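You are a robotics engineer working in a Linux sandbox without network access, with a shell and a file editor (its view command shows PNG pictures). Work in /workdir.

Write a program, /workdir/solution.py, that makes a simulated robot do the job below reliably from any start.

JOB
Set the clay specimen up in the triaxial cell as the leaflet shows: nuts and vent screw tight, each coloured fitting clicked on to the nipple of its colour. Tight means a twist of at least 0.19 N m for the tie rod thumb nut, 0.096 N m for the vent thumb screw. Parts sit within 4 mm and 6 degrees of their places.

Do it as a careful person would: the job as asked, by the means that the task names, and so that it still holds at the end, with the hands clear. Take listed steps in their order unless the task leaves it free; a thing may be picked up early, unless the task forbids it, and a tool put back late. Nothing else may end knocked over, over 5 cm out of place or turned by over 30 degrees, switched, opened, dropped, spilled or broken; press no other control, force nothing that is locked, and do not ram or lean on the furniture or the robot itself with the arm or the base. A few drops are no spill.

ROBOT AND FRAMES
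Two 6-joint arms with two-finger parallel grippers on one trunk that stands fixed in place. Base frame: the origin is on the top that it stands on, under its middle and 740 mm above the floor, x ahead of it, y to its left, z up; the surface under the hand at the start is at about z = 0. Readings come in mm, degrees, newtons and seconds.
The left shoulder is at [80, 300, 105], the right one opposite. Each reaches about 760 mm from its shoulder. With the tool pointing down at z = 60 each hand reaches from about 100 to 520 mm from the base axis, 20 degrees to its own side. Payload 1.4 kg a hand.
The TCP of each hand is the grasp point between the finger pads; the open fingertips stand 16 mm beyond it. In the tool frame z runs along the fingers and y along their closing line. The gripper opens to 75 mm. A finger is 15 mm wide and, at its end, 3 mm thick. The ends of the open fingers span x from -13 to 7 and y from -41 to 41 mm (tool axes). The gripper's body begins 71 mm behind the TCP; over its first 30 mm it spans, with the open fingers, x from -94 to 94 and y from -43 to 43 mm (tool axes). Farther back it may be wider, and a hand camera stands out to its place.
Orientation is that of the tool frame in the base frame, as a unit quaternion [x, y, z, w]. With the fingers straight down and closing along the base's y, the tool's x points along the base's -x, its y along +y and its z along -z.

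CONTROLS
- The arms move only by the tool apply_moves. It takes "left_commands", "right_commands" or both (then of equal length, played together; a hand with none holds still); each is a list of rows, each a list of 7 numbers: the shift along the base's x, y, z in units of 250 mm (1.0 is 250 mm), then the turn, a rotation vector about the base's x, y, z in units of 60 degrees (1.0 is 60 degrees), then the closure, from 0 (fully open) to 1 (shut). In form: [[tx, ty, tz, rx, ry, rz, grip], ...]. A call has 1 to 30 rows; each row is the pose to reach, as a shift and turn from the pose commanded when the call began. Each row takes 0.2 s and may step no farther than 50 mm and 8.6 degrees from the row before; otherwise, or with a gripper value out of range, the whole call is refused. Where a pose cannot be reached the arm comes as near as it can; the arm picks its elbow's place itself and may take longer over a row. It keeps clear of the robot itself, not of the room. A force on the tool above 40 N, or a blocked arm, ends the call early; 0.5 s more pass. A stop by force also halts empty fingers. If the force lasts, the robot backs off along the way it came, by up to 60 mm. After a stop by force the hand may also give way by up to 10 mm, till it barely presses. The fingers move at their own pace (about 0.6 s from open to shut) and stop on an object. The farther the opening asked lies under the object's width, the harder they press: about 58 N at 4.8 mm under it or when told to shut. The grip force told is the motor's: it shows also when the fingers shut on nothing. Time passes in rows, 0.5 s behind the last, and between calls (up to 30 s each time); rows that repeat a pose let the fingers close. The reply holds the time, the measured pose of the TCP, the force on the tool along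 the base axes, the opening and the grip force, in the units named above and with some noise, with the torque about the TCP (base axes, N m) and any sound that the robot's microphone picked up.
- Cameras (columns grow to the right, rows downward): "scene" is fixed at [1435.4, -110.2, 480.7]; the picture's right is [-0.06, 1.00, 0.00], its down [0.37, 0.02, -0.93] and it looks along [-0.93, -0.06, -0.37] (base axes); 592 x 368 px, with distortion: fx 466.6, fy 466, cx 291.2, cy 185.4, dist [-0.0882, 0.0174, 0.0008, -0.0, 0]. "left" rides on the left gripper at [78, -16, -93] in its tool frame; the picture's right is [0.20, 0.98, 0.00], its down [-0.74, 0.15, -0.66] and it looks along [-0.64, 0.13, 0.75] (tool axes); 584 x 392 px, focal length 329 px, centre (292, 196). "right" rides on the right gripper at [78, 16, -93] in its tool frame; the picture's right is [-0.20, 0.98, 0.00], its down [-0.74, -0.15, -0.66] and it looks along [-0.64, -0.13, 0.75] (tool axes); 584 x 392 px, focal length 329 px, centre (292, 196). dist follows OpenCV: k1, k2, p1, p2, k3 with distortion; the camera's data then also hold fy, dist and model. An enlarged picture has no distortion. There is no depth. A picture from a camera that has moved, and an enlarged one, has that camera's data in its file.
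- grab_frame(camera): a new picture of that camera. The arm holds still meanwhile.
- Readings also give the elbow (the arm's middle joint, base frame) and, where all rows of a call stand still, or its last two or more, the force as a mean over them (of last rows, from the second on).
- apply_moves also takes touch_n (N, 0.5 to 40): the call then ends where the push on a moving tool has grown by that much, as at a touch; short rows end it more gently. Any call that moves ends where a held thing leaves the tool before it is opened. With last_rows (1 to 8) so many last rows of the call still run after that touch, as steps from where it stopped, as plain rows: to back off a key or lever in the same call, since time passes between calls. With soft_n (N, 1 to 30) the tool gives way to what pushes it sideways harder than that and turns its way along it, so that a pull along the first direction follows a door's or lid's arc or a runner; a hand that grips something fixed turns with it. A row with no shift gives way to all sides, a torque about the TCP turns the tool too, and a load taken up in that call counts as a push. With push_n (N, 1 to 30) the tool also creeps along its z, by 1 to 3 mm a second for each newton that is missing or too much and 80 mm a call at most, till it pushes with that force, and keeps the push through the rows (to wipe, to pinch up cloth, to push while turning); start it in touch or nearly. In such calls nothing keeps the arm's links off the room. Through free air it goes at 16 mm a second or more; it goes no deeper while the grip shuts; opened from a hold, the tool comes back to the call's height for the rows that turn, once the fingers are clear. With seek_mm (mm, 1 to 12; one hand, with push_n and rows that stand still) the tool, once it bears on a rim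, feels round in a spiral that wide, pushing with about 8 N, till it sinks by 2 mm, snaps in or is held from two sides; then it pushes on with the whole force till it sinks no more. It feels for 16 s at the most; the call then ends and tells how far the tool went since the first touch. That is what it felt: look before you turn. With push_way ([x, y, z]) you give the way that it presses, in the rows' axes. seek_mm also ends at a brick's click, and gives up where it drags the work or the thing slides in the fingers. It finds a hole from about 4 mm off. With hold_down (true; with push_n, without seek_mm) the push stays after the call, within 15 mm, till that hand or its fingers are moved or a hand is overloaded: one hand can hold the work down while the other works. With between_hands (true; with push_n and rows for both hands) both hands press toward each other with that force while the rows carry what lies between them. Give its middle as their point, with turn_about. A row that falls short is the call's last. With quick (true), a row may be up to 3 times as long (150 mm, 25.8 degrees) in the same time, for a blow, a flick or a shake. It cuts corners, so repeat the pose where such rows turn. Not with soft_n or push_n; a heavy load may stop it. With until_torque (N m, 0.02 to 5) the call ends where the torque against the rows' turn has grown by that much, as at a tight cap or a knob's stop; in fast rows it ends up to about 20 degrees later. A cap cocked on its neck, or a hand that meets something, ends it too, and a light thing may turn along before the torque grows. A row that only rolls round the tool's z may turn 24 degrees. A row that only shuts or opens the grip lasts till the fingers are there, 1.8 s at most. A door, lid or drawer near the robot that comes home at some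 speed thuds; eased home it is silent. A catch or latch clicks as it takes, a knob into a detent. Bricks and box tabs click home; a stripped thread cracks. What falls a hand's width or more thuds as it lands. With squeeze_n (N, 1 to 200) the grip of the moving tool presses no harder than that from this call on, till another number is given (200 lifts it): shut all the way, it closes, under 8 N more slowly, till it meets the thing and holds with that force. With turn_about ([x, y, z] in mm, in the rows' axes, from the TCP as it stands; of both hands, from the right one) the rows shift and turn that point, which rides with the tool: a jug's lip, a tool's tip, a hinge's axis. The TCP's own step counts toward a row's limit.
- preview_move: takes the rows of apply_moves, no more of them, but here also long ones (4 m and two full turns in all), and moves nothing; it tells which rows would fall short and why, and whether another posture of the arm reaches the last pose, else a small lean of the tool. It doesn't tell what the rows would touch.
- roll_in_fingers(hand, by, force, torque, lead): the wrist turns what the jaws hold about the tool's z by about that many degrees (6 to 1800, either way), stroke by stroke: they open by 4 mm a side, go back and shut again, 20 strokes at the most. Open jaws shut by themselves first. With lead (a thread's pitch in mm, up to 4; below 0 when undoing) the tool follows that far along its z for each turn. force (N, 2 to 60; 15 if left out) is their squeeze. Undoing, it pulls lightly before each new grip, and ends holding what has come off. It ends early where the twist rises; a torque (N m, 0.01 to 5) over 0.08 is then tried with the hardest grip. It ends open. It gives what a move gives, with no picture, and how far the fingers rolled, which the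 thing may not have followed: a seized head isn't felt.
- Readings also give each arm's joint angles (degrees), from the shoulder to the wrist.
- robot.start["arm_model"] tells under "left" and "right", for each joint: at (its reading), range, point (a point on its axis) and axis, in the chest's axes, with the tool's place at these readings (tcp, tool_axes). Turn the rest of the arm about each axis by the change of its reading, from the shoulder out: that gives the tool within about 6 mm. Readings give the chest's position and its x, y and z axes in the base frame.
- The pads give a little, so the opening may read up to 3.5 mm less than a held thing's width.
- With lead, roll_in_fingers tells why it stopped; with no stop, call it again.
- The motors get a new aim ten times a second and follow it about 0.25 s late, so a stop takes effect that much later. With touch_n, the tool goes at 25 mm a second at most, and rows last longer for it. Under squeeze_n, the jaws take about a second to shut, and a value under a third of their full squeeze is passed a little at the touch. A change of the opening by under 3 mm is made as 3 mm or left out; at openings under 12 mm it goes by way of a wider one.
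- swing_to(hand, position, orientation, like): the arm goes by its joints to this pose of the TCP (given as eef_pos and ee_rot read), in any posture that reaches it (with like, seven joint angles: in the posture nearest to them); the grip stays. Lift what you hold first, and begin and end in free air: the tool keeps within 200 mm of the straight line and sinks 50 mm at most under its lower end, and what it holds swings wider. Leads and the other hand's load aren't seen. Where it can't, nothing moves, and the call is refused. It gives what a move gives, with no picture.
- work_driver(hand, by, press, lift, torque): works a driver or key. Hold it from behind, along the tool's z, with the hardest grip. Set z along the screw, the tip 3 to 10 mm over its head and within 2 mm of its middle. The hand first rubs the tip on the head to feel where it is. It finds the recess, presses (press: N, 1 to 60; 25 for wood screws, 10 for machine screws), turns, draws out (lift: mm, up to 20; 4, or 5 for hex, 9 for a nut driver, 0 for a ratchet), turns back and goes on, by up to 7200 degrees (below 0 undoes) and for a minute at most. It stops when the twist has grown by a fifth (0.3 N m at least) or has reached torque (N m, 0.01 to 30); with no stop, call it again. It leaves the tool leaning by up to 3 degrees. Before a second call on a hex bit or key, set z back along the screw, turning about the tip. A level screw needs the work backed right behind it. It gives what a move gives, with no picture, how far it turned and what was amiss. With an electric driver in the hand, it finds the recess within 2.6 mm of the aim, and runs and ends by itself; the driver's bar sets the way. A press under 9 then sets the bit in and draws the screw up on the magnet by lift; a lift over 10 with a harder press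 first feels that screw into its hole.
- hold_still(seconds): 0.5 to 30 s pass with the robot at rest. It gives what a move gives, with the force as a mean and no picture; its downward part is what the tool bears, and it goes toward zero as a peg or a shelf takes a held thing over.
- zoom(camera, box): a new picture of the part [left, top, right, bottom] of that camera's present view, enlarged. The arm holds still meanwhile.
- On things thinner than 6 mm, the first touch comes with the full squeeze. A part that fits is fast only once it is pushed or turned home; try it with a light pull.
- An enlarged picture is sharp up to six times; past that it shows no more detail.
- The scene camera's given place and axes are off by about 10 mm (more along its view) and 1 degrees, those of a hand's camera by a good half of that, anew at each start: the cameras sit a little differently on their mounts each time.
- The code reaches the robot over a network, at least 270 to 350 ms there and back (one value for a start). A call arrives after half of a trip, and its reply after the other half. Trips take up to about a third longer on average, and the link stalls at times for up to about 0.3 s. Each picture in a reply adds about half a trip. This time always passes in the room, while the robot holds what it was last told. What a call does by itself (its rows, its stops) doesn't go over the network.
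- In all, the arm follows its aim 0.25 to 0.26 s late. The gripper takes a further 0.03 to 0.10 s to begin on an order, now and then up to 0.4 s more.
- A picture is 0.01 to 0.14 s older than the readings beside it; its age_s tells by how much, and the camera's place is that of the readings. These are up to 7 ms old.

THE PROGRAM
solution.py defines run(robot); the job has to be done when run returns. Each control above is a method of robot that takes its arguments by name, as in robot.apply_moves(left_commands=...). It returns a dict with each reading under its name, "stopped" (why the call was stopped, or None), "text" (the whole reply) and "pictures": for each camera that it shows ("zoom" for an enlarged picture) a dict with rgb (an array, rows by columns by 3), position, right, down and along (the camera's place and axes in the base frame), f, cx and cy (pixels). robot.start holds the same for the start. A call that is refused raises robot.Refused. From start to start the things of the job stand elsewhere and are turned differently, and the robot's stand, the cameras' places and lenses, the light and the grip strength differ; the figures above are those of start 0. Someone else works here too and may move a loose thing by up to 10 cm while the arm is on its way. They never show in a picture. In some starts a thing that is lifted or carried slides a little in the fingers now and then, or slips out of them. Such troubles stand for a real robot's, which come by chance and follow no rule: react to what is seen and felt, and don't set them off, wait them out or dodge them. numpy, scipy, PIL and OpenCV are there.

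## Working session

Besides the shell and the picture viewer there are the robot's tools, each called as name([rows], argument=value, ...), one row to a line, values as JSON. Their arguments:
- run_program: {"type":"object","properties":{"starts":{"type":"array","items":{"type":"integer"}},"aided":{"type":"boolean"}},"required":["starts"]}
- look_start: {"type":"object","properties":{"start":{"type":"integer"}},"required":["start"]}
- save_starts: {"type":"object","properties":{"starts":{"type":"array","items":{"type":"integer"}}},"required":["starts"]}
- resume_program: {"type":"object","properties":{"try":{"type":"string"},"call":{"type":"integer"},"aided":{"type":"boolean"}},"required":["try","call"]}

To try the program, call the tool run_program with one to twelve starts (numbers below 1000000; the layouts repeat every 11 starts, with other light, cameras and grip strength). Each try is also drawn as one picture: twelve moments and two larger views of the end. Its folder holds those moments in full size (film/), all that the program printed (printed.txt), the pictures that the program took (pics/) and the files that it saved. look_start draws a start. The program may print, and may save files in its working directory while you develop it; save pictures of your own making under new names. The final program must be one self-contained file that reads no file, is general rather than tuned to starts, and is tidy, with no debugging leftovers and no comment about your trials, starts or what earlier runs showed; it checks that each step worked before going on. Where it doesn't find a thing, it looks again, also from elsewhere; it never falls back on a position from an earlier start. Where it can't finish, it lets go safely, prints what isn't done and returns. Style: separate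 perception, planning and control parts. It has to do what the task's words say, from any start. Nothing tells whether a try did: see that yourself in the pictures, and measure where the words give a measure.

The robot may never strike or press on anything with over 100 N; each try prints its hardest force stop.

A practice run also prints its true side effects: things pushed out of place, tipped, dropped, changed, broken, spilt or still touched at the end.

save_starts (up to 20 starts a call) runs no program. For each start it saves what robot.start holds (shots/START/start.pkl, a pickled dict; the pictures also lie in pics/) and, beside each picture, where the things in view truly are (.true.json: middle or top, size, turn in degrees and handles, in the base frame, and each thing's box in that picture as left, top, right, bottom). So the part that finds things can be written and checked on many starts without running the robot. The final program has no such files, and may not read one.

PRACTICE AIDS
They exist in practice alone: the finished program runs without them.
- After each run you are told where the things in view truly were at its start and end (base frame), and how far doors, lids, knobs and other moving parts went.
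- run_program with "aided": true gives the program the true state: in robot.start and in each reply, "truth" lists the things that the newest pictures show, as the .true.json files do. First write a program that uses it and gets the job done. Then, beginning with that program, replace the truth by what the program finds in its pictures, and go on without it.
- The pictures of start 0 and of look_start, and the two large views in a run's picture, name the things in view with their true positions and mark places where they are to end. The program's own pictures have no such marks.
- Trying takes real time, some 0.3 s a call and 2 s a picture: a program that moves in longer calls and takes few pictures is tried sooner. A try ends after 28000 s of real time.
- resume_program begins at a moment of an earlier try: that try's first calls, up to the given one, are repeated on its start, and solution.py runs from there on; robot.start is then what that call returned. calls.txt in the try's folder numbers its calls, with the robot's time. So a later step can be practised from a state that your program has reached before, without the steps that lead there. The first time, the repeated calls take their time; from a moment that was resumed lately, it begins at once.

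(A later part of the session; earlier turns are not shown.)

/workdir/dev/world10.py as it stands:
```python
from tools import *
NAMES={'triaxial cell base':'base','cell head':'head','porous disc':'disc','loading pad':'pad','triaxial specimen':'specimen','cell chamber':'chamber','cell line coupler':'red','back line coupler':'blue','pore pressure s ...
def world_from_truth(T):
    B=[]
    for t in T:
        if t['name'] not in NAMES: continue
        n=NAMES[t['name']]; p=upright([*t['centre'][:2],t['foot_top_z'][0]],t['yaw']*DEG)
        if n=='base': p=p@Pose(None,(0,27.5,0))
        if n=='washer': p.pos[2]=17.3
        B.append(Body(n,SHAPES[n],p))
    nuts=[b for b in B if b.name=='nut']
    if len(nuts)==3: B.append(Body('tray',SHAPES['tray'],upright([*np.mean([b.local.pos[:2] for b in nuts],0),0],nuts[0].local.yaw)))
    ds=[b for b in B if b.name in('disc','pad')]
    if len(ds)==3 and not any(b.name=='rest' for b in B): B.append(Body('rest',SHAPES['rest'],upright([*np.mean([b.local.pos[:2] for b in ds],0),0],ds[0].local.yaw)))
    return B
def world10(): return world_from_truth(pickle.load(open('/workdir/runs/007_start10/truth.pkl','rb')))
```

```bash
cd /workdir; cat src/h_arm.py; cat dev/build.py
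```

```text
# =====================================================================================
# Control
# =====================================================================================
class Trouble(Exception):
    """A step did not work out."""


def between(a, b, share):
    """A pose on the straight way from a to b."""
    return Pose(rot_of(share * turn_of(b.rot @ a.rot.T)) @ a.rot, a.pos + share * (b.pos - a.pos))


def apart(a, b):
    """The distance and the angle in degrees between two poses."""
    return norm(a.pos - b.pos), norm(turn_of(a.rot @ b.rot.T)) / DEG


class Arm:
    """Moves one arm to true poses and keeps the frames of its hand up to date.

    The joints are springs, so a force is made by aiming past the wanted posture.
    """
    PLAY = np.array([0.13, 0.05, 0.05, 0.05, 0.05, 0.05])
    STIFFNESS = np.array([80.0, 80, 80, 10, 10, 10]) * DEG
    FRICTION = np.array([0.15, 0.4, 0.15, 0.25, 0.25, 0.15])

    def __init__(self, robot, side):
        self.robot, self.side = robot, side
        self.model = ArmModel(side)
        self.hand = Frame(Pose())
        self.camera = Frame(camera_mount(side), self.hand)
        self.fingers = [Body('finger', FINGERS[sign], Pose(), self.hand) for sign in FINGERS]
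        self.palm = Body('palm', PALMS[side], Pose(), self.hand)
        self.load, self.weight, self.push = None, 0.0, np.zeros(6)
        self.closure, self.slack, self.joints = 0.0, np.zeros(6), None
        self.bias = np.zeros(6)
        self.note(robot.start)
        self.aim, self.in_step = self.joints, False

    def note(self, reply):
        def value(name):
            return np.array(reply[f'{self.side}_{name}'], float)

        self.read = Pose(Rotation.from_quat(value('ee_rot')).as_matrix(), value('eef_pos'))
        joints = np.delete(value('joint angles'), 2)
        rough = tool_pose(self.side, joints)
        slopes = levers(self.side, joints).T * [[1000 * DEG], [1000 * DEG], [1000 * DEG], [1], [1], [1]]
        miss = np.r_[self.read.pos - rough.pos, turn_of(self.read.rot @ rough.rot.T) / DEG]
        joints += np.linalg.solve(slopes.T @ slopes + np.eye(6), slopes.T @ miss)
        if self.joints is not None:
            self.slack = np.clip(self.slack + (joints - self.joints) / self.PLAY, -1, 1)
        self.joints = joints
        self.force = value('mean force' if f'{self.side}_mean force' in reply else 'ft_force')
        self.torque, self.opening, self.squeeze = value('ft_torque'), value('gripper_width'), value('gripper_force')
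        self.stopped, self.text = reply.get('stopped'), reply.get('text', '')
        for finger, sign in zip(self.fingers, FINGERS):
            finger.local = Pose(None, (0, sign * self.opening / 2, 0))
        self.locate()

    def locate(self):
        self.factors = self.model.factors(self.joints, self.slack, self.weight, self.push)
        self.posture = self.model.true_joints(self.joints, self.factors)
        self.hand.local = self.model.chain(self.posture)[0]

    @property
    def pose(self):
        return self.hand.local

    @property
    def lag(self):
        return self.aim - self.joints

    def play(self, aims, closures=None, **options):
        """Plays joint aims as rows; False if the arm was stopped on the way."""
        closures = [self.closure] * len(aims) if closures is None else closures
        for first in range(0, len(aims), 30):
            start, rows = tool_pose(self.side, self.aim), []
            for aim_, self.closure in zip(aims[first:first + 30], closures[first:]):
                pose = tool_pose(self.side, aim_)
                rows.append([*((pose.pos - start.pos) / 250), *(turn_of(pose.rot @ start.rot.T) / (60 * DEG)),
                             self.closure])
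            self.note(self.robot.apply_moves(**{self.side + '_commands': rows}, **options))
            if 'out of reach' in self.text:
                self.stopped = self.stopped or 'out of reach'
            self.aim = self.joints if self.stopped else aim_
            if self.stopped:
                self.in_step = False
                return False
        return True

    def paced(self, aims, pace):
        """Rows about `pace` millimetres apart that lead from the present aim through the given ones."""
        way = [self.aim]
        for aim_ in aims:
            way += list(np.linspace(way[-1], aim_, 2 + int(np.abs(aim_ - way[-1]).max() / 1.5))[1:])
        poses = [tool_pose(self.side, aim_) for aim_ in way]
        marks = np.cumsum([0] + [max(distance, 5.5 * angle) + 1e-9 for distance, angle in map(apart, poses, poses[1:])])
        places = np.linspace(0, marks[-1], 2 + int(marks[-1] / pace))[1:]
        return list(np.transpose([np.interp(places, marks, column) for column in np.transpose(way)]))

    def resync(self):
        """After a stop the robot's aim is unknown; a swing in free air sets it anew."""
        if not self.in_step:
            pose = tool_pose(self.side, self.joints)
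            self.aim, self.in_step = self.joints, True
            self.note(self.robot.swing_to(hand=self.side, position=pose.pos.tolist(),
                                          orientation=Rotation.from_matrix(pose.rot).as_quat().tolist(),
                                          like=np.insert(self.joints, 2, 0).tolist()))

    def aim_for(self, posture):
        """The aim at which the arm stands in a true posture, bearing its load and its push."""
        bearing_ = levers(self.side, posture, self.grasped())[:, 2] * 9.81 * self.weight
        return self.model.reading(posture, self.weight, self.push) + (bearing_ + self.push) / self.STIFFNESS + self.bias

    def grasped(self):
        """The middle of the load in the tool's frame."""
        return self.load.local(self.load.shape.middle) if self.load else np.zeros(3)

    def postures(self, poses):
        found = [self.model.solve(pose) for pose in poses]
        if min(map(self.model.room, found)) < -1:
            raise Trouble(f'the {self.side} arm does not reach that far')
        return found

    def follow(self, postures, pace, hold=0, **options):
        """Goes through true postures, ending a little past the last to make up for friction."""
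        self.bias, self.push = np.zeros(6), np.zeros(6)
        aims = [self.aim_for(posture) for posture in postures]
        self.bias = self.FRICTION * np.clip(aims[-1] - (aims[-2] if len(aims) > 1 else self.aim), -1, 1)
        rows = self.paced(aims[:-1] + [aims[-1] + self.bias], pace)
        return self.play(rows + rows[-1:] * hold, **options)

    def line(self, pose, pace=15.0, hold=0, **options):
        """Moves the tool in a straight line."""
        distance, angle = apart(self.pose, pose)
        shares = np.linspace(0, 1, 2 + int(max(distance, 5 * angle) / 10))[1:]
        return self.follow(self.postures([between(self.pose, pose, s) for s in shares]), pace, hold, **options)

    def steer(self, pose, point, rise=0.0, last=None):
        """One step towards a pose that also draws a point of the tool's frame on to its vertical.

        The wrist does the drawing, as its friction is the least. `rise` is the share of the
        error in height that the shoulder makes up.
        """
        miss = (last or pose)(point) - self.pose(point)
        slopes = levers(self.side, self.posture, point)[:, :3].T * 1000 * DEG
        self.bias[3:5] += 0.6 * np.linalg.solve(slopes[:2, 3:5], miss[:2])
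        self.bias[1] += rise * miss[2] / slopes[2, 1]
        self.bias = np.clip(self.bias, -2, 2)
        return self.play(self.paced([self.aim_for(self.postures([pose])[0])], 10))

    def settle(self, pose, point=(0, 0, 0), within=0.6, height=1.5, tries=6):
        """Draws a point of the tool's frame to where it lies in a pose a few millimetres off."""
        for _ in range(tries):
            miss = pose(point) - self.pose(point)
            if norm(miss[:2]) < within and abs(miss[2]) < height or norm(miss) > 15:
                break
            self.steer(pose, point, 0.6 * (abs(miss[2]) > 0.7 * height))
        return norm(pose(point) - self.pose(point))

    def press(self, pose, point, force, twist=0.0, hold=1, **options):
        """Aims so that a point of the tool's frame, if held where it lies in the pose, bears this force."""
        posture = self.postures([pose])[0]
        self.push = levers(self.side, posture, point) @ np.r_[force, 0, 0, twist]
        rows = self.paced([self.aim_for(posture)], 12)
        return self.play(rows + rows[-1:] * hold, **options)

    def believe(self):
        """Keeps the correction that a fit made to the hand's frame, for the moves nearby."""
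        self.model.trim = Pose()
        self.model.trim = self.model.chain(self.posture)[0].inverse() @ self.pose

    def grip(self, opening, squeeze=200, hold=3):
        self.closure = float(np.clip(1 - opening / FULL_OPENING, 0, 1))
        self.play([self.aim] * hold, squeeze_n=squeeze)
import glob,sys
parts=sorted(glob.glob('/workdir/src/[a-z]_*.py'))
txt=''.join(open(p).read() for p in parts)
open('/workdir/dev/sol.py','w').write(txt)
if len(sys.argv)>1: open('/workdir/solution.py','w').write(txt)
```

```bash
cd /workdir; cat dev/exp.py
```

```text
import sys; sys.path.insert(0,'/workdir/dev')
from world10 import *
import time
def known_world(T):
    B=world_from_truth(T)
    for t in T:
        if t['name']=='leaflet': B.append(Body('leaflet',SHAPES['leaflet'],upright([*t['centre'][:2],0],t['yaw']*DEG)))
    B.append(Body('trunk',SHAPES['trunk'],Pose()))
    return B
def tool_at(p,az,tilt,g=(0,0,0),roll=0): return Pose(aim(az,tilt)@rot_z(roll*DEG),p)@Pose(None,-np.array(g,float))
class X:
    """experiments on start 10 with the known calibration"""
    def __init__(s,robot,st=10):
        s.robot=robot; K=pickle.load(open(f'/workdir/dev/known{st}.pkl','rb'))
        s.W=known_world(pickle.load(open('/workdir/runs/007_start10/truth.pkl','rb')))
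        s.get('base').local=upright((409,-94.2,0),144.62*DEG)@Pose(None,(0,27.5,0))
        s.scene=Frame(Pose(*K['scene'])); s.arms={}; s.n=0
        for side in('left','right'):
            a=s.arms[side]=Arm(robot,side); a.model.adopt(K[side]['values']); a.model.covariance=K[side]['cov']; a.camera.local=Pose(*K[side]['mount']); a.locate()
        s.L,s.R=s.arms['left'],s.arms['right']; s.log=[]
    def get(s,name,i=0): return [b for b in s.W if b.name==name][i]
    def space(s,a,opening=None,**k):
        return Space(a.model,[b for b in s.W if b is not a.load],a.opening if opening is None else opening,a.load and (a.load.shape,a.load.local),**k)
    def go(s,a,pose,margin=15,pace=35):
        a.model.trim=Pose(); a.locate()
        sp=s.space(a); q=a.postures([pose])[0]; g=sp.gap(a.posture,50),sp.gap(q,50); assert min(g)>1,g
        a.resync(); r=sp.route(a.posture,q,margin); ok=a.follow(r,pace,hold=1)
        if not ok: print('STOP go',a.stopped)
    def save(s,name,p,frame):
        cv2.imwrite(name+'.png',p['rgb'][:,:,::-1])
        s.log.append(dict(name=name,pic={k:v for k,v in p.items() if k!='rgb'},cam=(frame.pose.rot,frame.pose.pos),hands={k:(a.pose.rot,a.pose.pos,a.opening) for k,a in s.arms.items()}))
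        pickle.dump(s.log,open('log.pkl','wb')); return View(p,Frame(frame.pose))
    def snap(s,name,a,P=None,half=40):
        if P is None: return s.save(name,s.robot.grab_frame(camera=a.side)['pictures'][a.side],a.camera)
        d=a.camera.pose.inverse()(P); u,v=d[:2]/d[2]*329+(292,196); h=min(329*half/d[2],291)
        u=np.clip(u,h,584-h); v=np.clip(v,h*.67,392-h*.67)
        return s.save(name,s.robot.zoom(camera=a.side,box=[u-h,v-h*.67,u+h,v+h*.67])['pictures']['zoom'],a.camera)
    def zoom(s,name,P,half=110):
        d=s.scene.pose.inverse()(P); x=d[:2]/d[2]; r2=x@x; u,v=x*(1-.088*r2+.017*r2*r2)*466+(291,185); h=466*half/d[2]
        u=np.clip(u,h,592-h); v=np.clip(v,h*.62,368-h*.62)
        return s.save(name,s.robot.zoom(camera='scene',box=[u-h,v-h*.62,u+h,v+h*.62])['pictures']['zoom'],s.scene)
    def look(s,name,a,targets,P,half=50,doubt=spread((2,2,0),0),scene=True,held=spread((1.5,1.5,1.5),(2,2,0)),anchors=(),eye=None,hand=2.5):
        if isinstance(s.robot,Dry): return
        a.note(s.robot.hold_still(seconds=1.0)); a.model.trim=Pose(); a.locate()
        vs=[s.snap(name+'_h',a,P,half)]+([s.zoom(name+'_s',P,max(half*1.5,105))] if scene else [])
        vs[0].frame=a.camera; vs[0].screens=a.fingers
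        if scene: vs[1].screens=[a.palm]
        if eye:
            vs.append(s.snap(name+'_e',eye,P,max(half*1.3,105))); vs[-1].frame=eye.camera; vs[-1].screens=[a.palm]+eye.fingers
        B=list(targets)+list(anchors)+([a.load] if a.load else [])
        free={a.hand:a.model.doubt(a.joints,a.factors)+spread(hand,.3),**{b:doubt for b in targets}}
        if eye: free[eye.hand]=spread(.4,.05)
        if a.load: free[a.load]=held
        f=Fit([(vs[0],B)]+[(v,B+a.fingers) for v in vs[1:]],free,s.W)
        if anchors: f.scan(a.hand,free[a.hand],1500)
        if a.load: f.scan(a.load,held)
        for b in targets: f.scan(b,doubt)
        f.refine((6,4,3,2,2)); d=f.drift().reshape(-1,6)/[1,1,1,DEG,DEG,DEG]
        for fr,dd in zip(f.frames,d): print('  look',name,getattr(fr,'name','hand'),dd,'sd',np.sqrt(np.diag(f.covariance(fr)))[:3],['%.2f/%d'%f.support(fr if isinstance(fr,Body) else (list(anchors)+[None])[0],v) for v in vs])
        a.believe()
        if eye: eye.believe()
        for v,(_,bb),t in zip(vs,f.sights,'hse'): cv2.imwrite(f'{name}_{t}o.png',draw(v,bb,s.W))
        return f
    def hold(s,a,b):
        b.attach(a.hand); a.load=b
    def drop(s,a):
        a.load.attach(None); a.load=None
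    def keep(s,name):
        r=s.robot; clock=r.hold_still(seconds=.5).get('clock'); s.robot=None
        for a in s.arms.values(): a.robot=None
        pickle.dump(s,open(name+'.pkl','wb')); s.wake(r); print('kept',name,'at clock',clock)
    def wake(s,r):
        s.robot=r
        for a in s.arms.values(): a.robot=r
        return s
    def show(s,a,tag='',want=None):
        lag=a.lag
        print(tag,'pos',a.pose.pos,'' if want is None else f'err {a.pose.pos-want.pos} {turn_of(a.pose.rot@want.rot.T)/DEG}','lag',lag,'F',a.force,'T',a.torque,'w',a.opening,a.squeeze,a.stopped or '')
class Dry:
    """kinematic stand-in for the robot"""
    class Refused(Exception): pass
    def __init__(s,st=10):
        s.start=pickle.load(open(f'/workdir/shots/{st}/start.pkl','rb')); s.r=dict(s.start); s.rows=0; s.calls=0
    def apply_moves(s,**k):
        s.calls+=1
        for side in('left','right'):
            rows=k.get(side+'_commands')
            if not rows: continue
            R=np.array(rows); s.rows+=len(R); assert len(R)<=30
            prev=np.zeros(7)
            for r in R:
                assert norm(r[:3]-prev[:3])*250<=50*(3 if k.get('quick') else 1),'step'; assert norm(turn_of(rot_of(r[3:6]*60*DEG)@rot_of(prev[3:6]*60*DEG).T))/DEG<=8.6*(3 if k.get('quick') else 1),'turn'; prev=r
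            s.r[side+'_eef_pos']=np.array(s.r[side+'_eef_pos'])+R[-1,:3]*250
            s.r[side+'_ee_rot']=(Rotation.from_rotvec(R[-1,3:6]*60*DEG)*Rotation.from_quat(s.r[side+'_ee_rot'])).as_quat()
            s.r[side+'_gripper_width']=75*(1-R[-1,6])
            q=solve_joints(side,Pose(Rotation.from_quat(s.r[side+'_ee_rot']).as_matrix(),s.r[side+'_eef_pos']))
            if q is not None: s.r[side+'_joint angles']=np.insert(q,2,0)
        return dict(s.r,stopped=None,text='')
    def swing_to(s,hand,position,orientation,like=None):
        s.r[hand+'_eef_pos']=np.array(position); s.r[hand+'_ee_rot']=np.array(orientation); return dict(s.r,stopped=None,text='')
    def hold_still(s,**k): return dict(s.r,stopped=None,text='')
    def grab_frame(s,camera): return s.start
    def zoom(s,camera,box): return dict(pictures=dict(zoom=s.start['pictures'][camera]))
def best_az(x,a,p,tilt,g,opening,lifts=(0,),load=None,skip=(),azs=range(-180,180,5),off=0,by_hand=(),cap=25):
    res=[]; sp=Space(a.model,[b for b in x.W if b not in skip],opening,load,by_hand=by_hand)
    for az in azs:
        qs=[a.model.solve(tool_at(p+UP*h+off*heading((az+90)*DEG),az,tilt,g)) for h in lifts]; room=min(map(a.model.room,qs))
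        if room>3:
            gap=min(sp.gap(q,cap) for q in qs); res.append((gap/cap+min(room,20)/40-max(abs(q[5]) for q in qs)/600,az,gap,room))
    r=max(res); print('  best az',np.round(r,2)); return r[1]
def pick(x,a,b,h,tilt,g,opening,squeeze=200,up=40,az=None,off=0,half=45,back=0,lift=None,weight=0):
    if az is None: az=best_az(x,a,b.pose.pos+UP*h,tilt,g,opening,(0,up),skip=[b],off=off,by_hand=[None])
    tool=lambda: tool_at(b.pose.pos+UP*h+off*heading((az+90)*DEG),az,tilt,g)
    d=UP*up-back*heading(az*DEG)
    a.grip(opening); x.go(a,tool().shifted(d)); x.look(f'pick{b.name[:4]}{x.n}',a,[b],b.pose.pos+UP*h*.7,half); x.n+=1
    a.line(tool().shifted(d*.6),10); a.line(tool(),8); a.settle(tool()); x.show(a,'at '+b.name,tool())
    a.grip(0,squeeze,hold=6); x.show(a,'gripped',tool()); x.hold(a,b)
    b.local.pos[1]=round(b.local.pos[1]/42)*42
    a.weight=weight; T=a.pose.shifted(UP*(lift or up)); a.line(T,10,hold=2); x.show(a,'lifted',T)
    return az
def hover_for(a,goal):
    """tool pose that puts the load at goal (keeping the load's present yaw)"""
    return upright(goal,a.load.pose.yaw)@a.load.local.inverse()
def sounds(a): return [l for l in a.text.split('\n') if not l.startswith(('left_','right_','chest','clock','left j','right j','stops so'))]

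def foot(a): return a.load.local.pos
def insert(x,a,spot,sink=3.0,name='',yaw=None,up=5,spiral=True):
    """lower the load's foot through spot (the entry point)"""
    T=lambda h: upright(spot+UP*h,a.load.pose.yaw if yaw is None else yaw)@a.load.local.inverse()
    G=T(0); P=foot(a); z=lambda: a.load.pose.pos[2]-spot[2]
    a.line(G.shifted(UP*up),6); a.settle(G.shifted(UP*up),P,0.5,3)
    h=up; tr=[]
    while z()>-sink and h>-sink-4:
        h-=1; a.steer(G.shifted(UP*h),P); tr.append(np.round(a.load.pose.pos-spot,1).tolist())
    print(' insert',name,tr)
    if z()>-sink+1 and spiral:
        here=G.shifted(UP*z()); a.bias[:]=0; a.press(here,P,(0,0,-3.5)); print('  pressed',a.load.pose.pos-spot)
        for k in range(6):
            if z()<-sink: break
            rows=[a.aim_for(a.postures([here.shifted((2+k+i/10)*heading(i*2*np.pi/10))])[0]) for i in range(10)]
            a.play(rows); print('  spiral',k,a.load.pose.pos-spot)
    return z()<-sink+1,G

def restore(robot,path):
    x=pickle.load(open('/workdir/runs/'+path+'.pkl','rb')).wake(robot); x.log=[]
    K=pickle.load(open('/workdir/dev/known10.pkl','rb'))
    for a in x.arms.values():
        if len(a.model.values)!=33 or not hasattr(a.model,'elbow_limit'):
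            a.model=ArmModel(a.side); a.model.adopt(K[a.side]['values']); a.model.covariance=K[a.side]['cov']; a.camera.local=Pose(*K[a.side]['mount']); a.locate()
        if isinstance(robot,Dry):
            T=tool_pose(a.side,a.aim); robot.r.update({a.side+'_eef_pos':T.pos,a.side+'_ee_rot':Rotation.from_matrix(T.rot).as_quat(),a.side+'_joint angles':np.insert(a.aim,2,0),a.side+'_gripper_width':a.opening})
    return x
def lowest(rot,opening=0):
    pts=np.vstack([np.vstack(FINGERS[s].corners)+(0,s*opening/2,0) for s in FINGERS]); return pts[(pts@rot.T)[:,2].argmin()]
def set_down(x,a,goal,force=3,opening=None,name='',yaw=None,up=6):
    G=upright(goal,a.load.pose.yaw if yaw is None else yaw)@a.load.local.inverse(); P=foot(a); b=a.load
    a.line(G.shifted(UP*up),6); a.settle(G.shifted(UP*up),P,.7,3); tr=[]
    for h in np.arange(up-1.5,-3,-1.5): a.steer(G.shifted(UP*h),P); tr.append(np.round(b.pose.pos-goal,1).tolist())
    print(' down',name,tr); w=a.weight
    a.bias[:]=0; a.press(G,P,(0,0,-force)); print('   pressed',b.pose.pos-goal,'lean',b.pose.lean/DEG)
    a.weight=0; a.press(G,P,(0,0,0)); print('   eased',b.pose.pos-goal)
    a.grip(opening); x.drop(a); x.show(a,'open',G); b.local=upright(goal,b.local.yaw)

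def tip_pose(rot,p): return Pose(rot,p-rot@lowest(rot))
def best_tip(x,a,pts,skip=(),verbose=True):
    sp=Space(a.model,x.W,0,by_hand=skip); res=[]
    az0=bearing(pts[0]-arm_root(a.side))/DEG
    for az in az0+np.arange(-20,21,10):
        for tilt in range(35,71,4):
            for roll in (-100,-85,-70,-55,-40,0,40,55,70,85,100):
                R=aim(az,tilt)@rot_z(roll*DEG); qs=[a.model.solve(tip_pose(R,p)) for p in pts]; room=min(map(a.model.room,qs))
                if room>0:
                    gap=min(sp.gap(q,8) for q in qs)
                    if gap>2: res.append((min(room,25)+gap,az,tilt,roll,room,gap))
    res.sort(reverse=True)
    if verbose: print(np.round(res[:3],1))
    return res and aim(res[0][1],res[0][2])@rot_z(res[0][3]*DEG)
def hook_pose(corner,az,depth=6,tilt=55,roll=-90):
    R=aim(az,tilt)@rot_z(roll*DEG); P=np.array([6.2,0,15.4]); low=lowest(R); 
    T=Pose(R,(0,0,0)); f=heading(az*DEG); tip=R@P; z=(R@low)[2]
    pos=corner+f*depth-tip; pos[2]=-z
    return Pose(R,pos)
def why(x,a,T,opening=None,limit=10):
    q=a.model.solve(T); out=[("room",round(float(a.model.room(q)),1))]
    if q is None: return out
    for b in x.W:
        if b is a.load: continue
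        sp=Space(a.model,[b],a.opening if opening is None else opening,a.load and (a.load.shape,a.load.local)); movers=sp.movers
        for k,m in enumerate(movers):
            sp.movers=[(m[0],m[1],[None])]; g=sp.hand_gap(T,limit)
            if g<limit: out.append((b.name,['f+','f-','palm','load'][k],round(float(g),1)))
        sp.movers=[]; g=sp.gap(q,limit)
        if g<limit-.01: out.append((b.name,'links',round(float(g),1)))
    out.append(('palm z',round(T(PALMS[a.side].skin)[:,2].min(),1)))
    return out
def best_turn(x,a,goal,lifts=(0,15),by_load=(None,),yaws=None,by_hand=(),cap=20):
    sp=x.space(a,by_load=by_load,by_hand=by_hand); res=[]
    for yaw in (np.arange(0,360,3) if yaws is None else yaws)*DEG:
        qs=[a.model.solve(upright(goal+UP*h,yaw)@a.load.local.inverse()) for h in lifts]; room=min(map(a.model.room,qs))
        if room>2:
            gap=min(sp.gap(q,cap) for q in qs); res.append((gap/cap+min(room,20)/40-max(abs(q[5]) for q in qs)/600,yaw,gap,room))
    r=max(res); print('  best turn',np.round(r,2),'az',bearing((upright(goal,r[1])@a.load.local.inverse()).axis)/DEG); return r[1]
def hover(a,goal,yaw): return upright(goal,yaw)@a.load.local.inverse()
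def pad_pose(p,az,tilt,roll,opening=75):
    sgn=1 if roll<0 else -1
    R=aim(az,tilt)@rot_z(roll*DEG); P=np.array([6.2,sgn*(opening/2-.36),15.4]); pos=p-R@P; pos[2]=p[2]-(R@lowest(R,opening))[2]
    return Pose(R,pos),P
def peg_pose(a,p,az,lean):
    """tool pose with the held ram's lowest point at height p[2], its axis over p at z=8"""
    L=a.load.local; t0=np.arccos(-(L.rot[2,2]))/DEG
    R=aim(az,t0+lean); ax=R@L.rot[:,2]; foot_=R@L.pos
    z=p[2]+6*np.sqrt(1-ax[2]**2); s=(8-z)/ax[2]
    pos=np.r_[p[:2]-(foot_+s*ax)[:2],z-foot_[2]]
    return Pose(R,pos)
def end_pose(B,d,tilt,z=1.5,op=75):
    R=aim(B.yaw/DEG-180,tilt); P=np.array([6.2,0,15.4]); p=B((100-d,0,0)); pos=p-R@P; pos[2]=z-(R@lowest(R,op))[2]; return Pose(R,pos)
def end_tilt(a,B,d=14,room=9):
    return next((t for t in range(14,48,1) if a.model.room(a.model.solve(end_pose(B,d,t)))>room),47)
CORNER=np.array([6.2,0,15.4])
def corner_g(tilt,up): return CORNER-up*np.array([np.sin(tilt*DEG),0,np.cos(tilt*DEG)])
def gap_az(x): return wrap(x.get('base').pose.yaw+(-90+120+180)*DEG)/DEG
def yaw_for(a,az):
    """load yaw that gives the hand's closing line the heading az+90"""
    y=a.load.local.inverse().rot[:,1]; return (az+90)*DEG-bearing(y)
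def stack(x,a,seat,anchors,name,rise=10,opening=44,force=2):
    base=x.get('base'); az=gap_az(x); f=heading(az*DEG); C=base.pose((0,0,seat)); b=a.load
    G=lambda: hover(a,C,yaw_for(a,az)); P=foot(a)
    print(why(x,a,G().shifted(UP*rise),limit=6))
    x.go(a,G().shifted(UP*rise-85*f),12,30); a.settle(G().shifted(UP*rise-85*f),P,1,2)
    x.look(name+'0',a,[],C-45*f,95,anchors=anchors,held=spread((1.5,.5,1.5),(2,6,0))); P=foot(a); print('  held',b.local.pos,b.pose.lean/DEG)
    T=G().shifted(UP*rise-85*f); a.settle(T,(-60,0,-60),.7,2); tr=[]
    for d in (80,72,64,56,48,40,32,24,16,8,0):
        T0,T=T,G().shifted(UP*rise-d*f); a.steer(T,(-60,0,-60),.4,T0); tr.append([d,round((a.pose((-60,0,-60))-T((-60,0,-60)))@heading((az+90)*DEG),1),round(float(np.abs(a.lag[2:]).max()),1)])
    print('   in',np.array(tr).T[1:])
    x.look(name+'1',a,[],C,60,anchors=anchors,held=spread((1,.5,1),(2,3,0))); print('  held',b.local.pos,b.pose.lean/DEG)
    set_down(x,a,C,force,opening,name,yaw_for(a,az),up=6); x.zoom(name+'2',C); x.snap(name+'2h',a)
    T=T0=a.pose; tr=[]
    for u,d in ((3,2),(6,5),(9,9),(12,15),(15,22),(18,30),(18,40),(18,50)):
        T1=T.shifted(UP*u-d*f); a.steer(T1,P,.4,T0); T0=T1; tr.append([round((a.pose(P)-T1(P))@heading((az+90)*DEG),1),round((a.pose(P)-T1(P))[2],1),round(float(np.abs(a.lag[2:]).max()),1)])
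    print('   out',np.array(tr).T); a.line(T.shifted(UP*20-110*f),12)
    x.look(name+'3',a,[b],C,70,anchors=anchors,doubt=spread((2,2,.3),(.3,.3,0))); print('  off',b.pose.pos-C)

def eye_pose(x,e,target,dist=350):
    res=[]; sp=x.space(e); M=e.camera.local
    for b in range(70,135,5):
        for tilt in range(20,50,4):
            R=aim(b+180,tilt); el=(tilt-50-12)*DEG
            cam=target+dist*(heading(b*DEG)*np.cos(el)-UP*np.sin(el)*.6); T=Pose(R,cam-R@M.pos); q=e.model.solve(T); room=e.model.room(q)
            if room>5 and sp.gap(q,40)>30: res.append((min(room,15)/15-abs(b-95)/40-abs(tilt-34)/30,b,tilt,T))
    r=max(res,key=lambda r:r[0]); print('eye',r[:3],r[3].pos); return r[3]
def post_eye(x,e,target,anchors):
    e.grip(75); x.go(e,eye_pose(x,e,target),20,35)
    if isinstance(x.robot,Dry): return
    e.note(x.robot.hold_still(seconds=2)); v=x.snap('eye',e); v.frame=e.camera; v.screens=e.fingers
    w=x.snap('eye2',e,target,115); w.frame=e.camera; w.screens=e.fingers
    free={e.hand:e.model.doubt(e.joints,e.factors)+spread(3,.3)}
    f=Fit([(v,anchors),(w,anchors)],free,x.W); f.scan(e.hand,free[e.hand],1500); f.refine((6,4,3,2,2)); e.believe()
    print('eye',f.drift()/[1,1,1,DEG,DEG,DEG],np.sqrt(np.diag(f.covariance(e.hand)))[:3],f.support()); cv2.imwrite('eye_o.png',draw(v,anchors,x.W))
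COST=np.array([1.0,2.0,1.3,.35,.35,.2])
def steer6(a,pose,point,last=None,lever=(10,10,30),wz=.4,gain=.6,move=True):
    ref=last or pose
    miss=np.r_[ref(point)-a.pose(point),turn_of(ref.rot@a.pose.rot.T)]
    J=levers(a.side,a.posture,point).T*np.array([1000,1000,1000,1,1,1])[:,None]*DEG
    w=np.r_[1,1,wz,lever]; A=J*w[:,None]
    a.bias=np.clip(a.bias+gain*np.linalg.solve(A.T@A+np.diag(COST**2),A.T@(w*miss)),-2,2)
    return a.play(a.paced([a.aim_for(a.postures([pose])[0])],10))
def err6(a,T,P): return np.r_[a.pose(P)-T(P),turn_of(a.pose.rot@T.rot.T)/DEG].round(1)
def in_hand(x,a,name,held=spread(2,(3,5,2)),half=80):
    if isinstance(x.robot,Dry): return
    b=a.load; v=x.snap(name,a,b.pose(b.shape.middle),half); v.frame=a.camera; v.screens=a.fingers
    f=Fit([(v,[b])],{b:held},[]); f.scan(b,held,1500); f.refine((6,4,3,2,2)); print('  in hand',name,f.drift()/[1,1,1,DEG,DEG,DEG],'%.2f/%d'%f.support())
def onto(x,a,spot,az,anchors,name,depth=5,eye=None):
    """thread the held ring on to a rod whose top is at spot"""
    G=lambda h: hover(a,spot+UP*h,yaw_for(a,az)); L=(8,8,3)
    x.go(a,G(14),12,30); in_hand(x,a,name+'i',spread((2,2,2),(3,6,0)),30); P=foot(a); T0=a.pose
    for h in (10,8,8): steer6(a,G(h),P,T0,L); T0=G(h)
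    x.look(name,a,[],spot+UP*5,45,anchors=anchors,held=spread(.5,(1,2,0)),eye=eye); P=foot(a); T0=G(8); tr=[]
    for h in (7,6,5,4,3,2,1,0,-1,-2,-3,-4,-5,-6,-7,-8)[:depth+8]: steer6(a,G(h),P,T0,L,wz=.4 if h>1 else 0); T0=G(h); tr.append((a.pose(P)-spot).round(1))
    print(np.array(tr).T); return G
def arc(a,centre,az0,az1,tilt,g,force=0,step=6,hold=2,**k):
    n=int(abs(az1-az0)/step)+1; aims=[]; a.bias[:]=0
    for az in np.linspace(az0,az1,n+1)[1:]:
        q=a.postures([tool_at(centre,az,tilt,g)])[0]; a.push=levers(a.side,q,g)@np.r_[0,0,-force,0,0,0]; aims.append(a.aim_for(q))
    rows=a.paced(aims,5.5*step); return a.play(rows+rows[-1:]*hold,**k)
def state(a,g,centre):
    y=a.pose.rot[:,1]; return np.r_[a.pose(g)-centre,wrap(bearing(y)-np.pi/2)/DEG,np.arccos(-a.pose.rot[2,2])/DEG].round(1),a.lag.round(1),a.torque[2],a.force[2],a.opening,a.stopped or '',sounds(a)
def stroke_rows(a,c,hi,lo,tilt,g,shut,wide,step):
    def turn(p,q):
        n=int(np.ceil(abs(q-p)/step)); return [a.aim_for(a.postures([tool_at(c,az,tilt,g)])[0]) for az in np.linspace(p,q,n+1)[1:]]
    cw,back=turn(hi,lo),turn(lo,hi); s,w=1-shut/75,1-wide/75
    rows=[back[-1]]+cw+[cw[-1]]+[cw[-1]]+back+[back[-1]]
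    return rows,[s]*(len(cw)+2)+[w]*(len(back)+2)
def part_z(x,e,n,name,P,half=45):
    v=x.snap(name,e,P,half); v.frame=e.camera; v.screens=x.R.fingers+e.fingers
    if isinstance(x.robot,Dry): return
    c=spread((.3,.3,2),0); f=Fit([(v,[n])],{n:c},x.W); f.scan(n,c); f.refine(); print('  part',n.pose.pos,'%.2f/%d'%f.support())
```

```bash
cd /workdir; cat solution.py; echo ------; cat dev/s4.py; echo ------; cat dev/s6.py; echo -----; cat dev/sv.py; echo ----; cat dev/tools.py
```

```text
import sys,time; sys.path.insert(0,'/workdir/dev')
from exp import *
def run(robot):
    t0=time.time(); T={}; log=dict(start={k:v for k,v in robot.start.items() if k!='truth'},tiles=[],poses=[])
    def tr(r):
        t=r.get('truth') or []; t=t['things'] if isinstance(t,dict) else t
        for u in t: T[(u['name'],tuple(u['centre']))]=u
    tr(robot.start)
    for top in (60,160,245):
        for left in (0,131,263,394):
            r=robot.zoom(camera='scene',box=[left,top,left+198,top+123]); tr(r); log['tiles'].append(r['pictures']['zoom'])
    log['truth']=list(T.values()); W=known_world(log['truth']); print([b.name for b in W]); base=[b for b in W if b.name=='base'][0]
    sc=robot.start['pictures']['scene']; cam=camera_pose(sc)
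    def zoom(P,half):
        d=cam.inverse()(P); x=d[:2]/d[2]; r2=x@x; u,v=x*(1+sc['dist'][0]*r2)*sc['f']+(sc['cx'],sc['cy']); h=sc['f']*half/d[2]
        u=np.clip(u,h,592-h); v=np.clip(v,h*.62,368-h*.62)
        return robot.zoom(camera='scene',box=[u-h,v-h*.62,u+h,v+h*.62])['pictures']['zoom']
    arms={s:Arm(robot,s) for s in SIDE_SIGN}
    log['hands']={s:zoom(a.pose((-20,0,-30)),150) for s,a in arms.items()}
    log['trunk']=zoom(np.array([0,0,80.]),200)
    for side,a in arms.items():
        sp=Space(a.model,W,75); home=a.posture; C=base.pose((0,-20,50)); rad=bearing(C-arm_root(side))/DEG; cands=[]
        for daz in (-50,-25,0,25,50):
          for tilt in (0,12,24,36):
            for roll in (-35,0,35):
              for dist in (260,340):
                R=aim(rad+daz,tilt)@rot_z(roll*DEG); M=a.camera.local; look=R@M.rot@unit([0,-.25,1])
                P=Pose(R,C-dist*look-R@M.pos); q=a.model.solve(P)
                if a.model.room(q)>12 and sp.gap(q,45)>40 and SIDE_SIGN[side]*P.pos[1]<150: cands.append(q)
        print(side,len(cands)); cov=a.model.covariance.copy()
        for k in range(6):
            S=[a.model.predict(q,a.model.factors(q))[1] for q in cands]
            i=int(np.argmax([np.linalg.slogdet(s@cov@s.T+ArmModel.SCATTER)[1] for s in S])); s=S[i]
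            cov=cov-cov@s.T@np.linalg.solve(s@cov@s.T+ArmModel.SCATTER,s@cov); q=cands.pop(i)
            r=sp.route(a.posture,q,35)
            if r is None: continue
            a.resync(); a.follow(r,40,hold=2); print(k,q.round(),len(r),a.stopped)
            p=robot.grab_frame(camera=side)['pictures'][side]
            log['poses'].append(dict(side=side,joints=a.joints,slack=a.slack,opening=a.opening,pic=p,zoom=zoom(a.pose((-20,0,-30)),150)))
        if side=='left':
            q=a.model.solve(Pose(aim(40,10),(260,440,170))); a.follow(sp.route(a.posture,q,30),40)
    def pack(o):
        if isinstance(o,dict): return {k:(cv2.imencode('.png',v)[1] if k=='rgb' else pack(v)) for k,v in o.items()}
        return [pack(v) for v in o] if isinstance(o,list) else o
    pickle.dump(pack(log),open('survey.pkl','wb')); print('real',time.time()-t0,'cpu',time.process_time(),t0)
------
from sv import *
import sol
TR=pickle.load(open('tr.pkl','rb')); sol.DEBUG=len(sys.argv)==2
for s in (map(int,sys.argv[1:]) if sys.argv[1:] else range(11,22)):
    L=load(s); T=known_world(TR[s]['T']); t=time.time()
    cam=Frame(camera_pose(L['tiles'][0])); prior=cam.local; v=View(sol.stitch(L['tiles']),cam); v.table=v.commonest(grid(np.arange(300,800,18),np.arange(-420,100,18),0))
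    trunk=Body('trunk',SHAPES['trunk'],Pose()); W=[]; roots=[]; out={}
    def joint():
        c=spread(10,.8); now=[x.local for x in [cam]+roots]; cam.local=prior
        for b in roots: b.local=upright(b.pose.pos*(1,1,0),b.pose.yaw)
        f=Fit([(v,[b for b in W if b.name!='leaflet'])],{cam:c,**{b:spread((80,80,.05),(0,0,8*b.shape.turns)) for b in roots}},W)
        for x,p in zip([cam]+roots,now): x.local=p
        f.refine((3,2)); return f
    for name,rise in(('head',15),('specimen',8),('base',8),('leaflet',0),('rest',3),('tray',3),('yellow',0),('red',0),('blue',0),('chamber',0)):
        b=Body(name,SHAPES[name],Pose()); fam=[b]+[Body(n,SHAPES[n],Pose(None,p),b) for n,p in CARRIED.get(name,())]
        out[name]=round(Search([v],fam,W).run((50,-700),(950,350),rise),2); W+=fam; roots.append(b)
        if rise: f=joint()
    c=spread((15,15,0),0); f=Fit([(v,[trunk])],{trunk:c},W); f.scan(trunk,c).refine(); out['trunk']='%.2f'%f.support()[0]; W.append(trunk); d=trunk.pose.pos
    for b in roots+[cam,trunk]: b.local=b.local.shifted(-d)
    joint()
    err={}
    for b in roots:
        u=[x for x in T if x.name==b.name]
        if u: err[b.name[:4]]=(b.pose.pos-u[0].pose.pos)[:2].round().astype(int).tolist()+([round(wrap(b.pose.yaw-u[0].pose.yaw)/DEG)] if b.shape.turns else [])
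    print(s,round(time.time()-t,1),v.table.round(),*out.values(),'cam',Pose(*TR[s]['cam']).step_to(cam.pose)/ArmModel.UNITS,max(err.items(),key=lambda e:norm(e[1])*(1-.6*(e[0]=='leaf'))))
    cv2.imwrite(f'/workdir/v/o{s}.png',draw(v,W,W))
    pickle.dump((W,cam,v.table),open(f'/workdir/dev/sw{s}.pkl','wb'))
------
from sv import *
import sol
TR=pickle.load(open('tr.pkl','rb')); ims=[]; OUT={}
class Rb: pass
for s in (map(int,sys.argv[1:]) if sys.argv[1:] else range(11,22)):
    L=load(s); rb=Rb(); rb.start=L['start']; W,cam,_=pickle.load(open(f'sw{s}.pkl','rb')); B=[b for b in W if b.name not in('leaflet',)]
    for side in SIDE_SIGN:
        a=Arm(rb,side); t=time.time(); c=spread(5,.7); P=[p for p in L['poses'] if p['side']==side]
        vs=[View(p,a.camera,a.fingers) for p in [L['start']['pictures'][side]]+[p['pic'] for p in P]]
        Fit([(v,a.fingers) for v in vs],{a.camera:c}).scan(a.camera,c,1000).refine((8,5,3,2,2))
        a.model.learn(a.joints,a.factors,a.read,np.linalg.inv(spread((4,4,2),100))); out=[]
        for p,v in zip(P,vs[1:]):
            a.joints,a.slack=p['joints'],p['slack']; best=None
            for seed in range(4):
                a.locate(); c=a.model.doubt(a.joints,a.factors); c=c*1.5+spread(1.5,.3)
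                f=Fit([(v,B)],{a.hand:c*9},W).scan(a.hand,c,1500,seed).refine((8,5,3,2,2))
                if f.support()[0]>.7: break
            out.append('%d:%.2f %.1f'%(seed,f.support()[0],norm(f.drift()[:3])))
            if f.support()[0]>.7: a.model.learn(a.joints,a.factors,a.pose,f.information-f.stiffness)
            else: ims.append(draw(v,B,W))
        print(s,side[0],round(time.time()-t),' | '.join(out),a.model.zeros.round(1),a.model.shift.round(),round(a.model.elbow_limit))
        OUT[s,side]=(a.model,a.camera.local)
if ims: sheet('h',ims[:9],3)
pickle.dump(OUT,open('models.pkl','wb'))
-----
import sys,glob,pickle,time; sys.path.insert(0,'/workdir/dev')
from exp import *
def unpack(o):
    if isinstance(o,dict): return {k:(cv2.imdecode(v,1) if k=='rgb' else unpack(v)) for k,v in o.items()}
    return [unpack(v) for v in o] if isinstance(o,list) else o
def load(s): return unpack(pickle.load(open(glob.glob(f'/workdir/runs/06[01]_start{s}/survey.pkl')[0],'rb')))
def stitch0(tiles):
    focal=float(np.mean([t['f'] for t in tiles]))
    lo=np.min([(-np.array([t['cx'],t['cy']]))/t['f'] for t in tiles],axis=0); hi=np.max([(np.array(t['rgb'].shape[1::-1])-(t['cx'],t['cy']))/t['f'] for t in tiles],axis=0)
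    size=((hi-lo)*focal).astype(int); c=-lo*focal
    acc=np.zeros((size[1],size[0],3),np.float32); W=np.zeros(acc.shape[:2],np.float32)
    for t in tiles:
        k=focal/t['f']; M=np.array([[k,0,c[0]-.5-k*(t['cx']-.5)],[0,k,c[1]-.5-k*(t['cy']-.5)]])
        h,w=t['rgb'].shape[:2]; wt=np.outer(np.minimum(np.arange(h),np.arange(h)[::-1]),np.minimum(np.arange(w),np.arange(w)[::-1])).astype(np.float32)+.01
        wt=cv2.warpAffine(wt,M,tuple(size)); acc+=cv2.warpAffine(t['rgb'].astype(np.float32),M,tuple(size),flags=cv2.INTER_CUBIC,borderMode=cv2.BORDER_REPLICATE)*wt[...,None]; W+=wt
    return dict(tiles[0],rgb=np.clip(acc/np.maximum(W,1e-6)[...,None],0,255).astype(np.uint8),f=focal,cx=c[0],cy=c[1])
----
import sys; sys.path.insert(0,'/workdir/dev')
from sol import *
import pickle, json
np.set_printoptions(precision=2,suppress=True,linewidth=170)
def draw(view,bodies,screens=(),sc=1,color=None):
    im=cv2.resize(view.rgb[:,:,::-1].copy(),None,fx=sc,fy=sc,interpolation=cv2.INTER_CUBIC)
    for b in bodies:
        e=Edges(view,b,[*bodies,*screens],4)
        if not len(e): continue
        e.search(2); g,t=e.misfit(1.5)
        for p,k in zip(e.pixels,t):
            p=((p+.5)*sc-.5).round().astype(int)
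            cv2.circle(im,tuple(p.tolist()),1 if sc>1 else 0,color or ((255,0,255) if k>.25 else (0,0,255)),-1)
    return im
def sheet(name,ims,cols=3):
    h=max(i.shape[0] for i in ims); w=max(i.shape[1] for i in ims)
    M=np.zeros((h*((len(ims)+cols-1)//cols),w*cols,3),np.uint8)
    for k,i in enumerate(ims): M[k//cols*h:k//cols*h+i.shape[0],k%cols*w:k%cols*w+i.shape[1]]=i
    cv2.imwrite(f'/workdir/v/{name}.png',M)
def loadlog(run):
    import glob
    d=glob.glob(f'/workdir/runs/{run:03d}_*')[0]
    L=pickle.load(open(d+'/log.pkl','rb'))
    for l in L: l['pic']['rgb']=cv2.imread(f"{d}/{l['name']}.png")[:,:,::-1].copy()
    return {l['name']:l for l in L},d
def shift_search(view,bodies,reach,screens=(),blur=2.0):
    g=cv2.GaussianBlur(view.rgb.astype(np.float32),(0,0),1.0)
    gx,gy=cv2.Sobel(g,cv2.CV_32F,1,0)/8,cv2.Sobel(g,cv2.CV_32F,0,1)/8
    mag=np.sqrt((gx**2+gy**2).sum(2))
    maps=[]
    for k in range(8):
        a=k*np.pi/8; d=np.linalg.norm(gx*np.cos(a)+gy*np.sin(a),axis=2)
        m=(d/(mag+1e-3))**8*np.clip((mag-2)/10,0,1)
        m=cv2.GaussianBlur(m,(0,0),blur); m-=cv2.GaussianBlur(m,(0,0),4*blur)
        maps.append(np.pad(m,reach))
    S=np.zeros((2*reach+1,)*2,np.float32)
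    for b in bodies:
        e=Edges(view,b,[*bodies,*screens],5)
        for p,n in zip(e.pixels.round().astype(int),e.normals):
            S+=maps[int(round(np.arctan2(n[1],n[0])/np.pi*8))%8][p[1]:p[1]+2*reach+1,p[0]:p[0]+2*reach+1]
    i=np.unravel_index(S.argmax(),S.shape)
    return np.array([i[1]-reach,i[0]-reach]),S.max()
```

```bash
cd /workdir; ls runs | tr '\n' ' '; for n in 033 034 039; do echo "#### $n"; cat runs/${n}_start10/solution.py; done
```

```text
002_start10 003_start10 004_start10 005_start10 006_start10 007_start10 008_start10 008_start21 009_start10 009_start21 010_start10 011_start10 012_start10 013_start10 014_start10 015_start10 016_start10 017_start10 018_start10 019_start10 020_start10 021_start10 022_start10 023_start10 024_start10 025_start10 026_start10 027_start10 028_start10 029_start10 030_start10 031_start10 032_start10 033_start10 034_start10 035_start10 036_start10 037_start10 038_start10 039_start10 040_start10 041_start10 042_start10 043_start10 044_start10 045_start10 046_start10 047_start10 048_start10 049_start10 050_start10 051_start10 052_start10 053_start10 054_start10 055_start10 056_start10 057_start10 058_start10 059_start10 060_start11 060_start12 060_start13 061_start14 061_start15 061_start16 061_start17 061_start18 061_start19 061_start20 061_start21 #### 033
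import sys; sys.path.insert(0,'/workdir/dev')
from exp import *
def run(robot):
    x=restore(robot,'030_start10/s4'); a=x.R; rest=x.get('rest'); ram=x.get('ram'); a.model.elbow_limit+=4
    a.line(a.pose.shifted((-25,0,45)),10); a.line(a.pose.shifted((-40,-40,30)),10)
    az=pick(x,a,ram,82,43,(0,0,2),40,up=35,back=10,half=60,lift=50,weight=.1)
    x.look('ram',a,[],ram.pose((0,0,45)),70,held=spread(1.5,(3,3,0))); print(ram.local.pos,ram.pose.lean/DEG); x.keep('s6')
    p=rest.pose((86,-44,0)); best=max(((min(x.space(a,by_load=[None,rest]).gap(q,15)+min(a.model.room(q),15),99),-lean,az) for az in range(0,40,3) for lean in range(0,40,3) for q in [a.model.solve(peg_pose(a,p,az,lean))] if a.model.room(q)>0)); print(best)
    az,lean=best[2],-best[1]; S=peg_pose(a,p,az,lean); P=foot(a); print(why(x,a,S,limit=20))
    x.go(a,S.shifted(UP*40-25*heading(az*DEG)),12,30)
    x.look('rest',a,[],rest.pose((80,-10,25)),70,anchors=[rest,x.get('pad'),x.get('disc',1)],held=spread(1,(2,2,0))); S=peg_pose(a,p,az,lean); P=foot(a)
    a.line(S.shifted(UP*16),6); a.settle(S.shifted(UP*16),P)
    for h in range(14,-3,-2): a.steer(S.shifted(UP*h),P)
    c=S(P); print('down',a.pose(P)-S(P)); x.zoom('z0',c+UP*25,105); x.snap('h0',a); x.keep('s7')
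    B=rest.pose; poses=[peg_pose(a,B((86,s,-1)),az,lean) for s in (-41,-38,-36)]
    for k in range(41):
        B=B.turned(UP*DEG,B((-75,0,0))); poses.append(peg_pose(a,B((86,-36,-1)),az,lean*max(0,1-k/70)))
    for k in range(0,44,11):
        a.follow(a.postures(poses[k:k+11]),4); print(k,a.pose(P)-poses[k+10](P),a.force,a.stopped); x.zoom(f'z{1+k//11}',a.pose(P)+(30,-30,20),130)
    print('want',B.pos,B.yaw/DEG)
    a.line(a.pose.shifted(UP*40-8*B.rot[:,1]),10); x.zoom('z5',a.pose(P)+(30,-30,-30),130)
    x.look('ram2',a,[],ram.pose((0,0,45)),70,held=spread(2.5,(6,6,0))); x.keep('s8')
#### 034
import sys; sys.path.insert(0,'/workdir/dev')
from exp import *
def run(robot):
    x=restore(robot,'033_start10/s8'); a=x.R; rest=x.get('rest'); ram=x.get('ram'); tray=x.get('tray'); rest.local=upright((739,-258,0),161*DEG)
    a.line(a.pose.shifted((-30,0,40)),10)
    spot=tray.pose((120,0,38)); yaw=best_turn(x,a,spot,(-25,20),by_load=[tray]); x.go(a,hover(a,spot+UP*20,yaw),12,30)
    x.look('holder',a,[],spot,60,anchors=[tray,x.get('vent screw'),x.get('nut',2),x.get('washer',2)],held=spread(1,(3,3,0)))
    ok,G=insert(x,a,spot,name='ram',yaw=yaw); print(ok)
    a.bias[:]=0; a.line(G.shifted(UP*-28),5); print(ram.pose.pos-spot); a.weight=0; a.line(G.shifted(UP*-30),5); a.grip(40); x.drop(a); ram.local=upright(spot-UP*30)
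    a.line(a.pose.shifted(UP*35),10); x.zoom('z0',spot); x.keep('s9')
    T=lambda B=None:end_pose(B or rest.pose,14,45)
    a.grip(75); x.go(a,T().shifted(UP*35-20*heading(-19*DEG)),12,30)
    x.look('rest',a,[rest],rest.pose((70,0,15)),70,doubt=spread((3,3,0),(0,0,2)),anchors=[x.get('pad'),x.get('disc',1),x.get('disc',0),x.get('head')])
    a.line(T().shifted(UP*14),8); a.settle(T().shifted(UP*14),(6,0,15))
    for h in (10,6,3,1,0): a.steer(T().shifted(UP*h),(6,0,15))
    x.show(a,'at board',T()); a.grip(0,14,hold=7); x.show(a,'gripped',T()); x.zoom('z1',rest.pose((80,0,20))); x.snap('h1',a); x.keep('s10')
    B0,B1=rest.pose,upright((580,-235,0),190*DEG); Bs=[between(B0,B1,s) for s in np.linspace(0,1,21)]
    poses=[end_pose(B,14,45-(45-22)*s,z=4) for B,s in zip(Bs,np.linspace(0,1,21))]
    for k in (1,11):
        a.follow(a.postures(poses[k:k+10]),7,hold=1); x.show(a,'slid',poses[k+9]); x.zoom(f'z{2+k//11}',Bs[k+9]((40,0,20)),150)
    rest.local=B1; a.line(a.pose.shifted(UP*-2),5); a.grip(75); a.line(a.pose.shifted(UP*50),10); x.keep('s11')
#### 039
import sys; sys.path.insert(0,'/workdir/dev')
from exp import *
def run(robot):
    x=restore(robot,'038_start10/s15'); a=x.R; base=x.get('base'); d1,d2,sp,pad,rest=x.get('disc',0),x.get('disc',1),x.get('specimen'),x.get('pad'),x.get('rest')
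    pick(x,a,d2,4,43,corner_g(43,3),54,15,up=30,back=10,half=60,lift=45,weight=.02)
    stack(x,a,122,[base,sp],'d2',opening=40.4)
    pick(x,a,pad,7,43,corner_g(43,5),54,15,up=30,back=10,half=60,lift=45,weight=.03)
    stack(x,a,130,[base,sp,d2],'pad',opening=40.4); x.keep('s16')
    B0,B1=rest.pose,upright((739,-258,0),161*DEG); T=lambda:end_pose(rest.pose,14,24)
    a.grip(75); x.go(a,T().shifted(UP*35),12,30)
    x.look('rest',a,[rest],rest.pose((70,0,15)),70,doubt=spread((3,3,0),(0,0,2)),anchors=[x.get('head')]); B0=rest.pose
    a.line(T().shifted(UP*14),8); a.settle(T().shifted(UP*14),(6,0,15))
    for h in (10,6,3,1,0): a.steer(T().shifted(UP*h),(6,0,15),.4)
    x.show(a,'at board',T()); a.grip(0,14,hold=7)
    ss=np.linspace(0,1,21); poses=[end_pose(between(B0,B1,s),14,24+(47-24)*s,z=4) for s in ss]
    a.follow(a.postures(poses[1:]),7,hold=1); x.show(a,'slid',poses[-1]); x.zoom('z2',B1((40,0,20)),150)
    rest.local=B1; a.line(a.pose.shifted(UP*-2),5); a.grip(75); poses=[]
    for k in range(0,30,2):
        B=B1.turned(-UP*k*DEG,B1((-100,0,0))); az=-19+k*.7; R=aim(az,47); P=np.array([6.2,-37.2,15.4]); T=Pose(R,B((88,30,2))-R@P)
        if a.model.room(a.model.solve(T))<1: break
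        poses.append(T)
    print('nudge',k); a.follow(a.postures(poses),4,hold=1); x.show(a,'nudged',poses[-1]); x.zoom('z3',B((40,0,20)),150)
    a.line(a.pose.shifted(UP*40-30*heading(20*DEG)),10); x.keep('s17')
```

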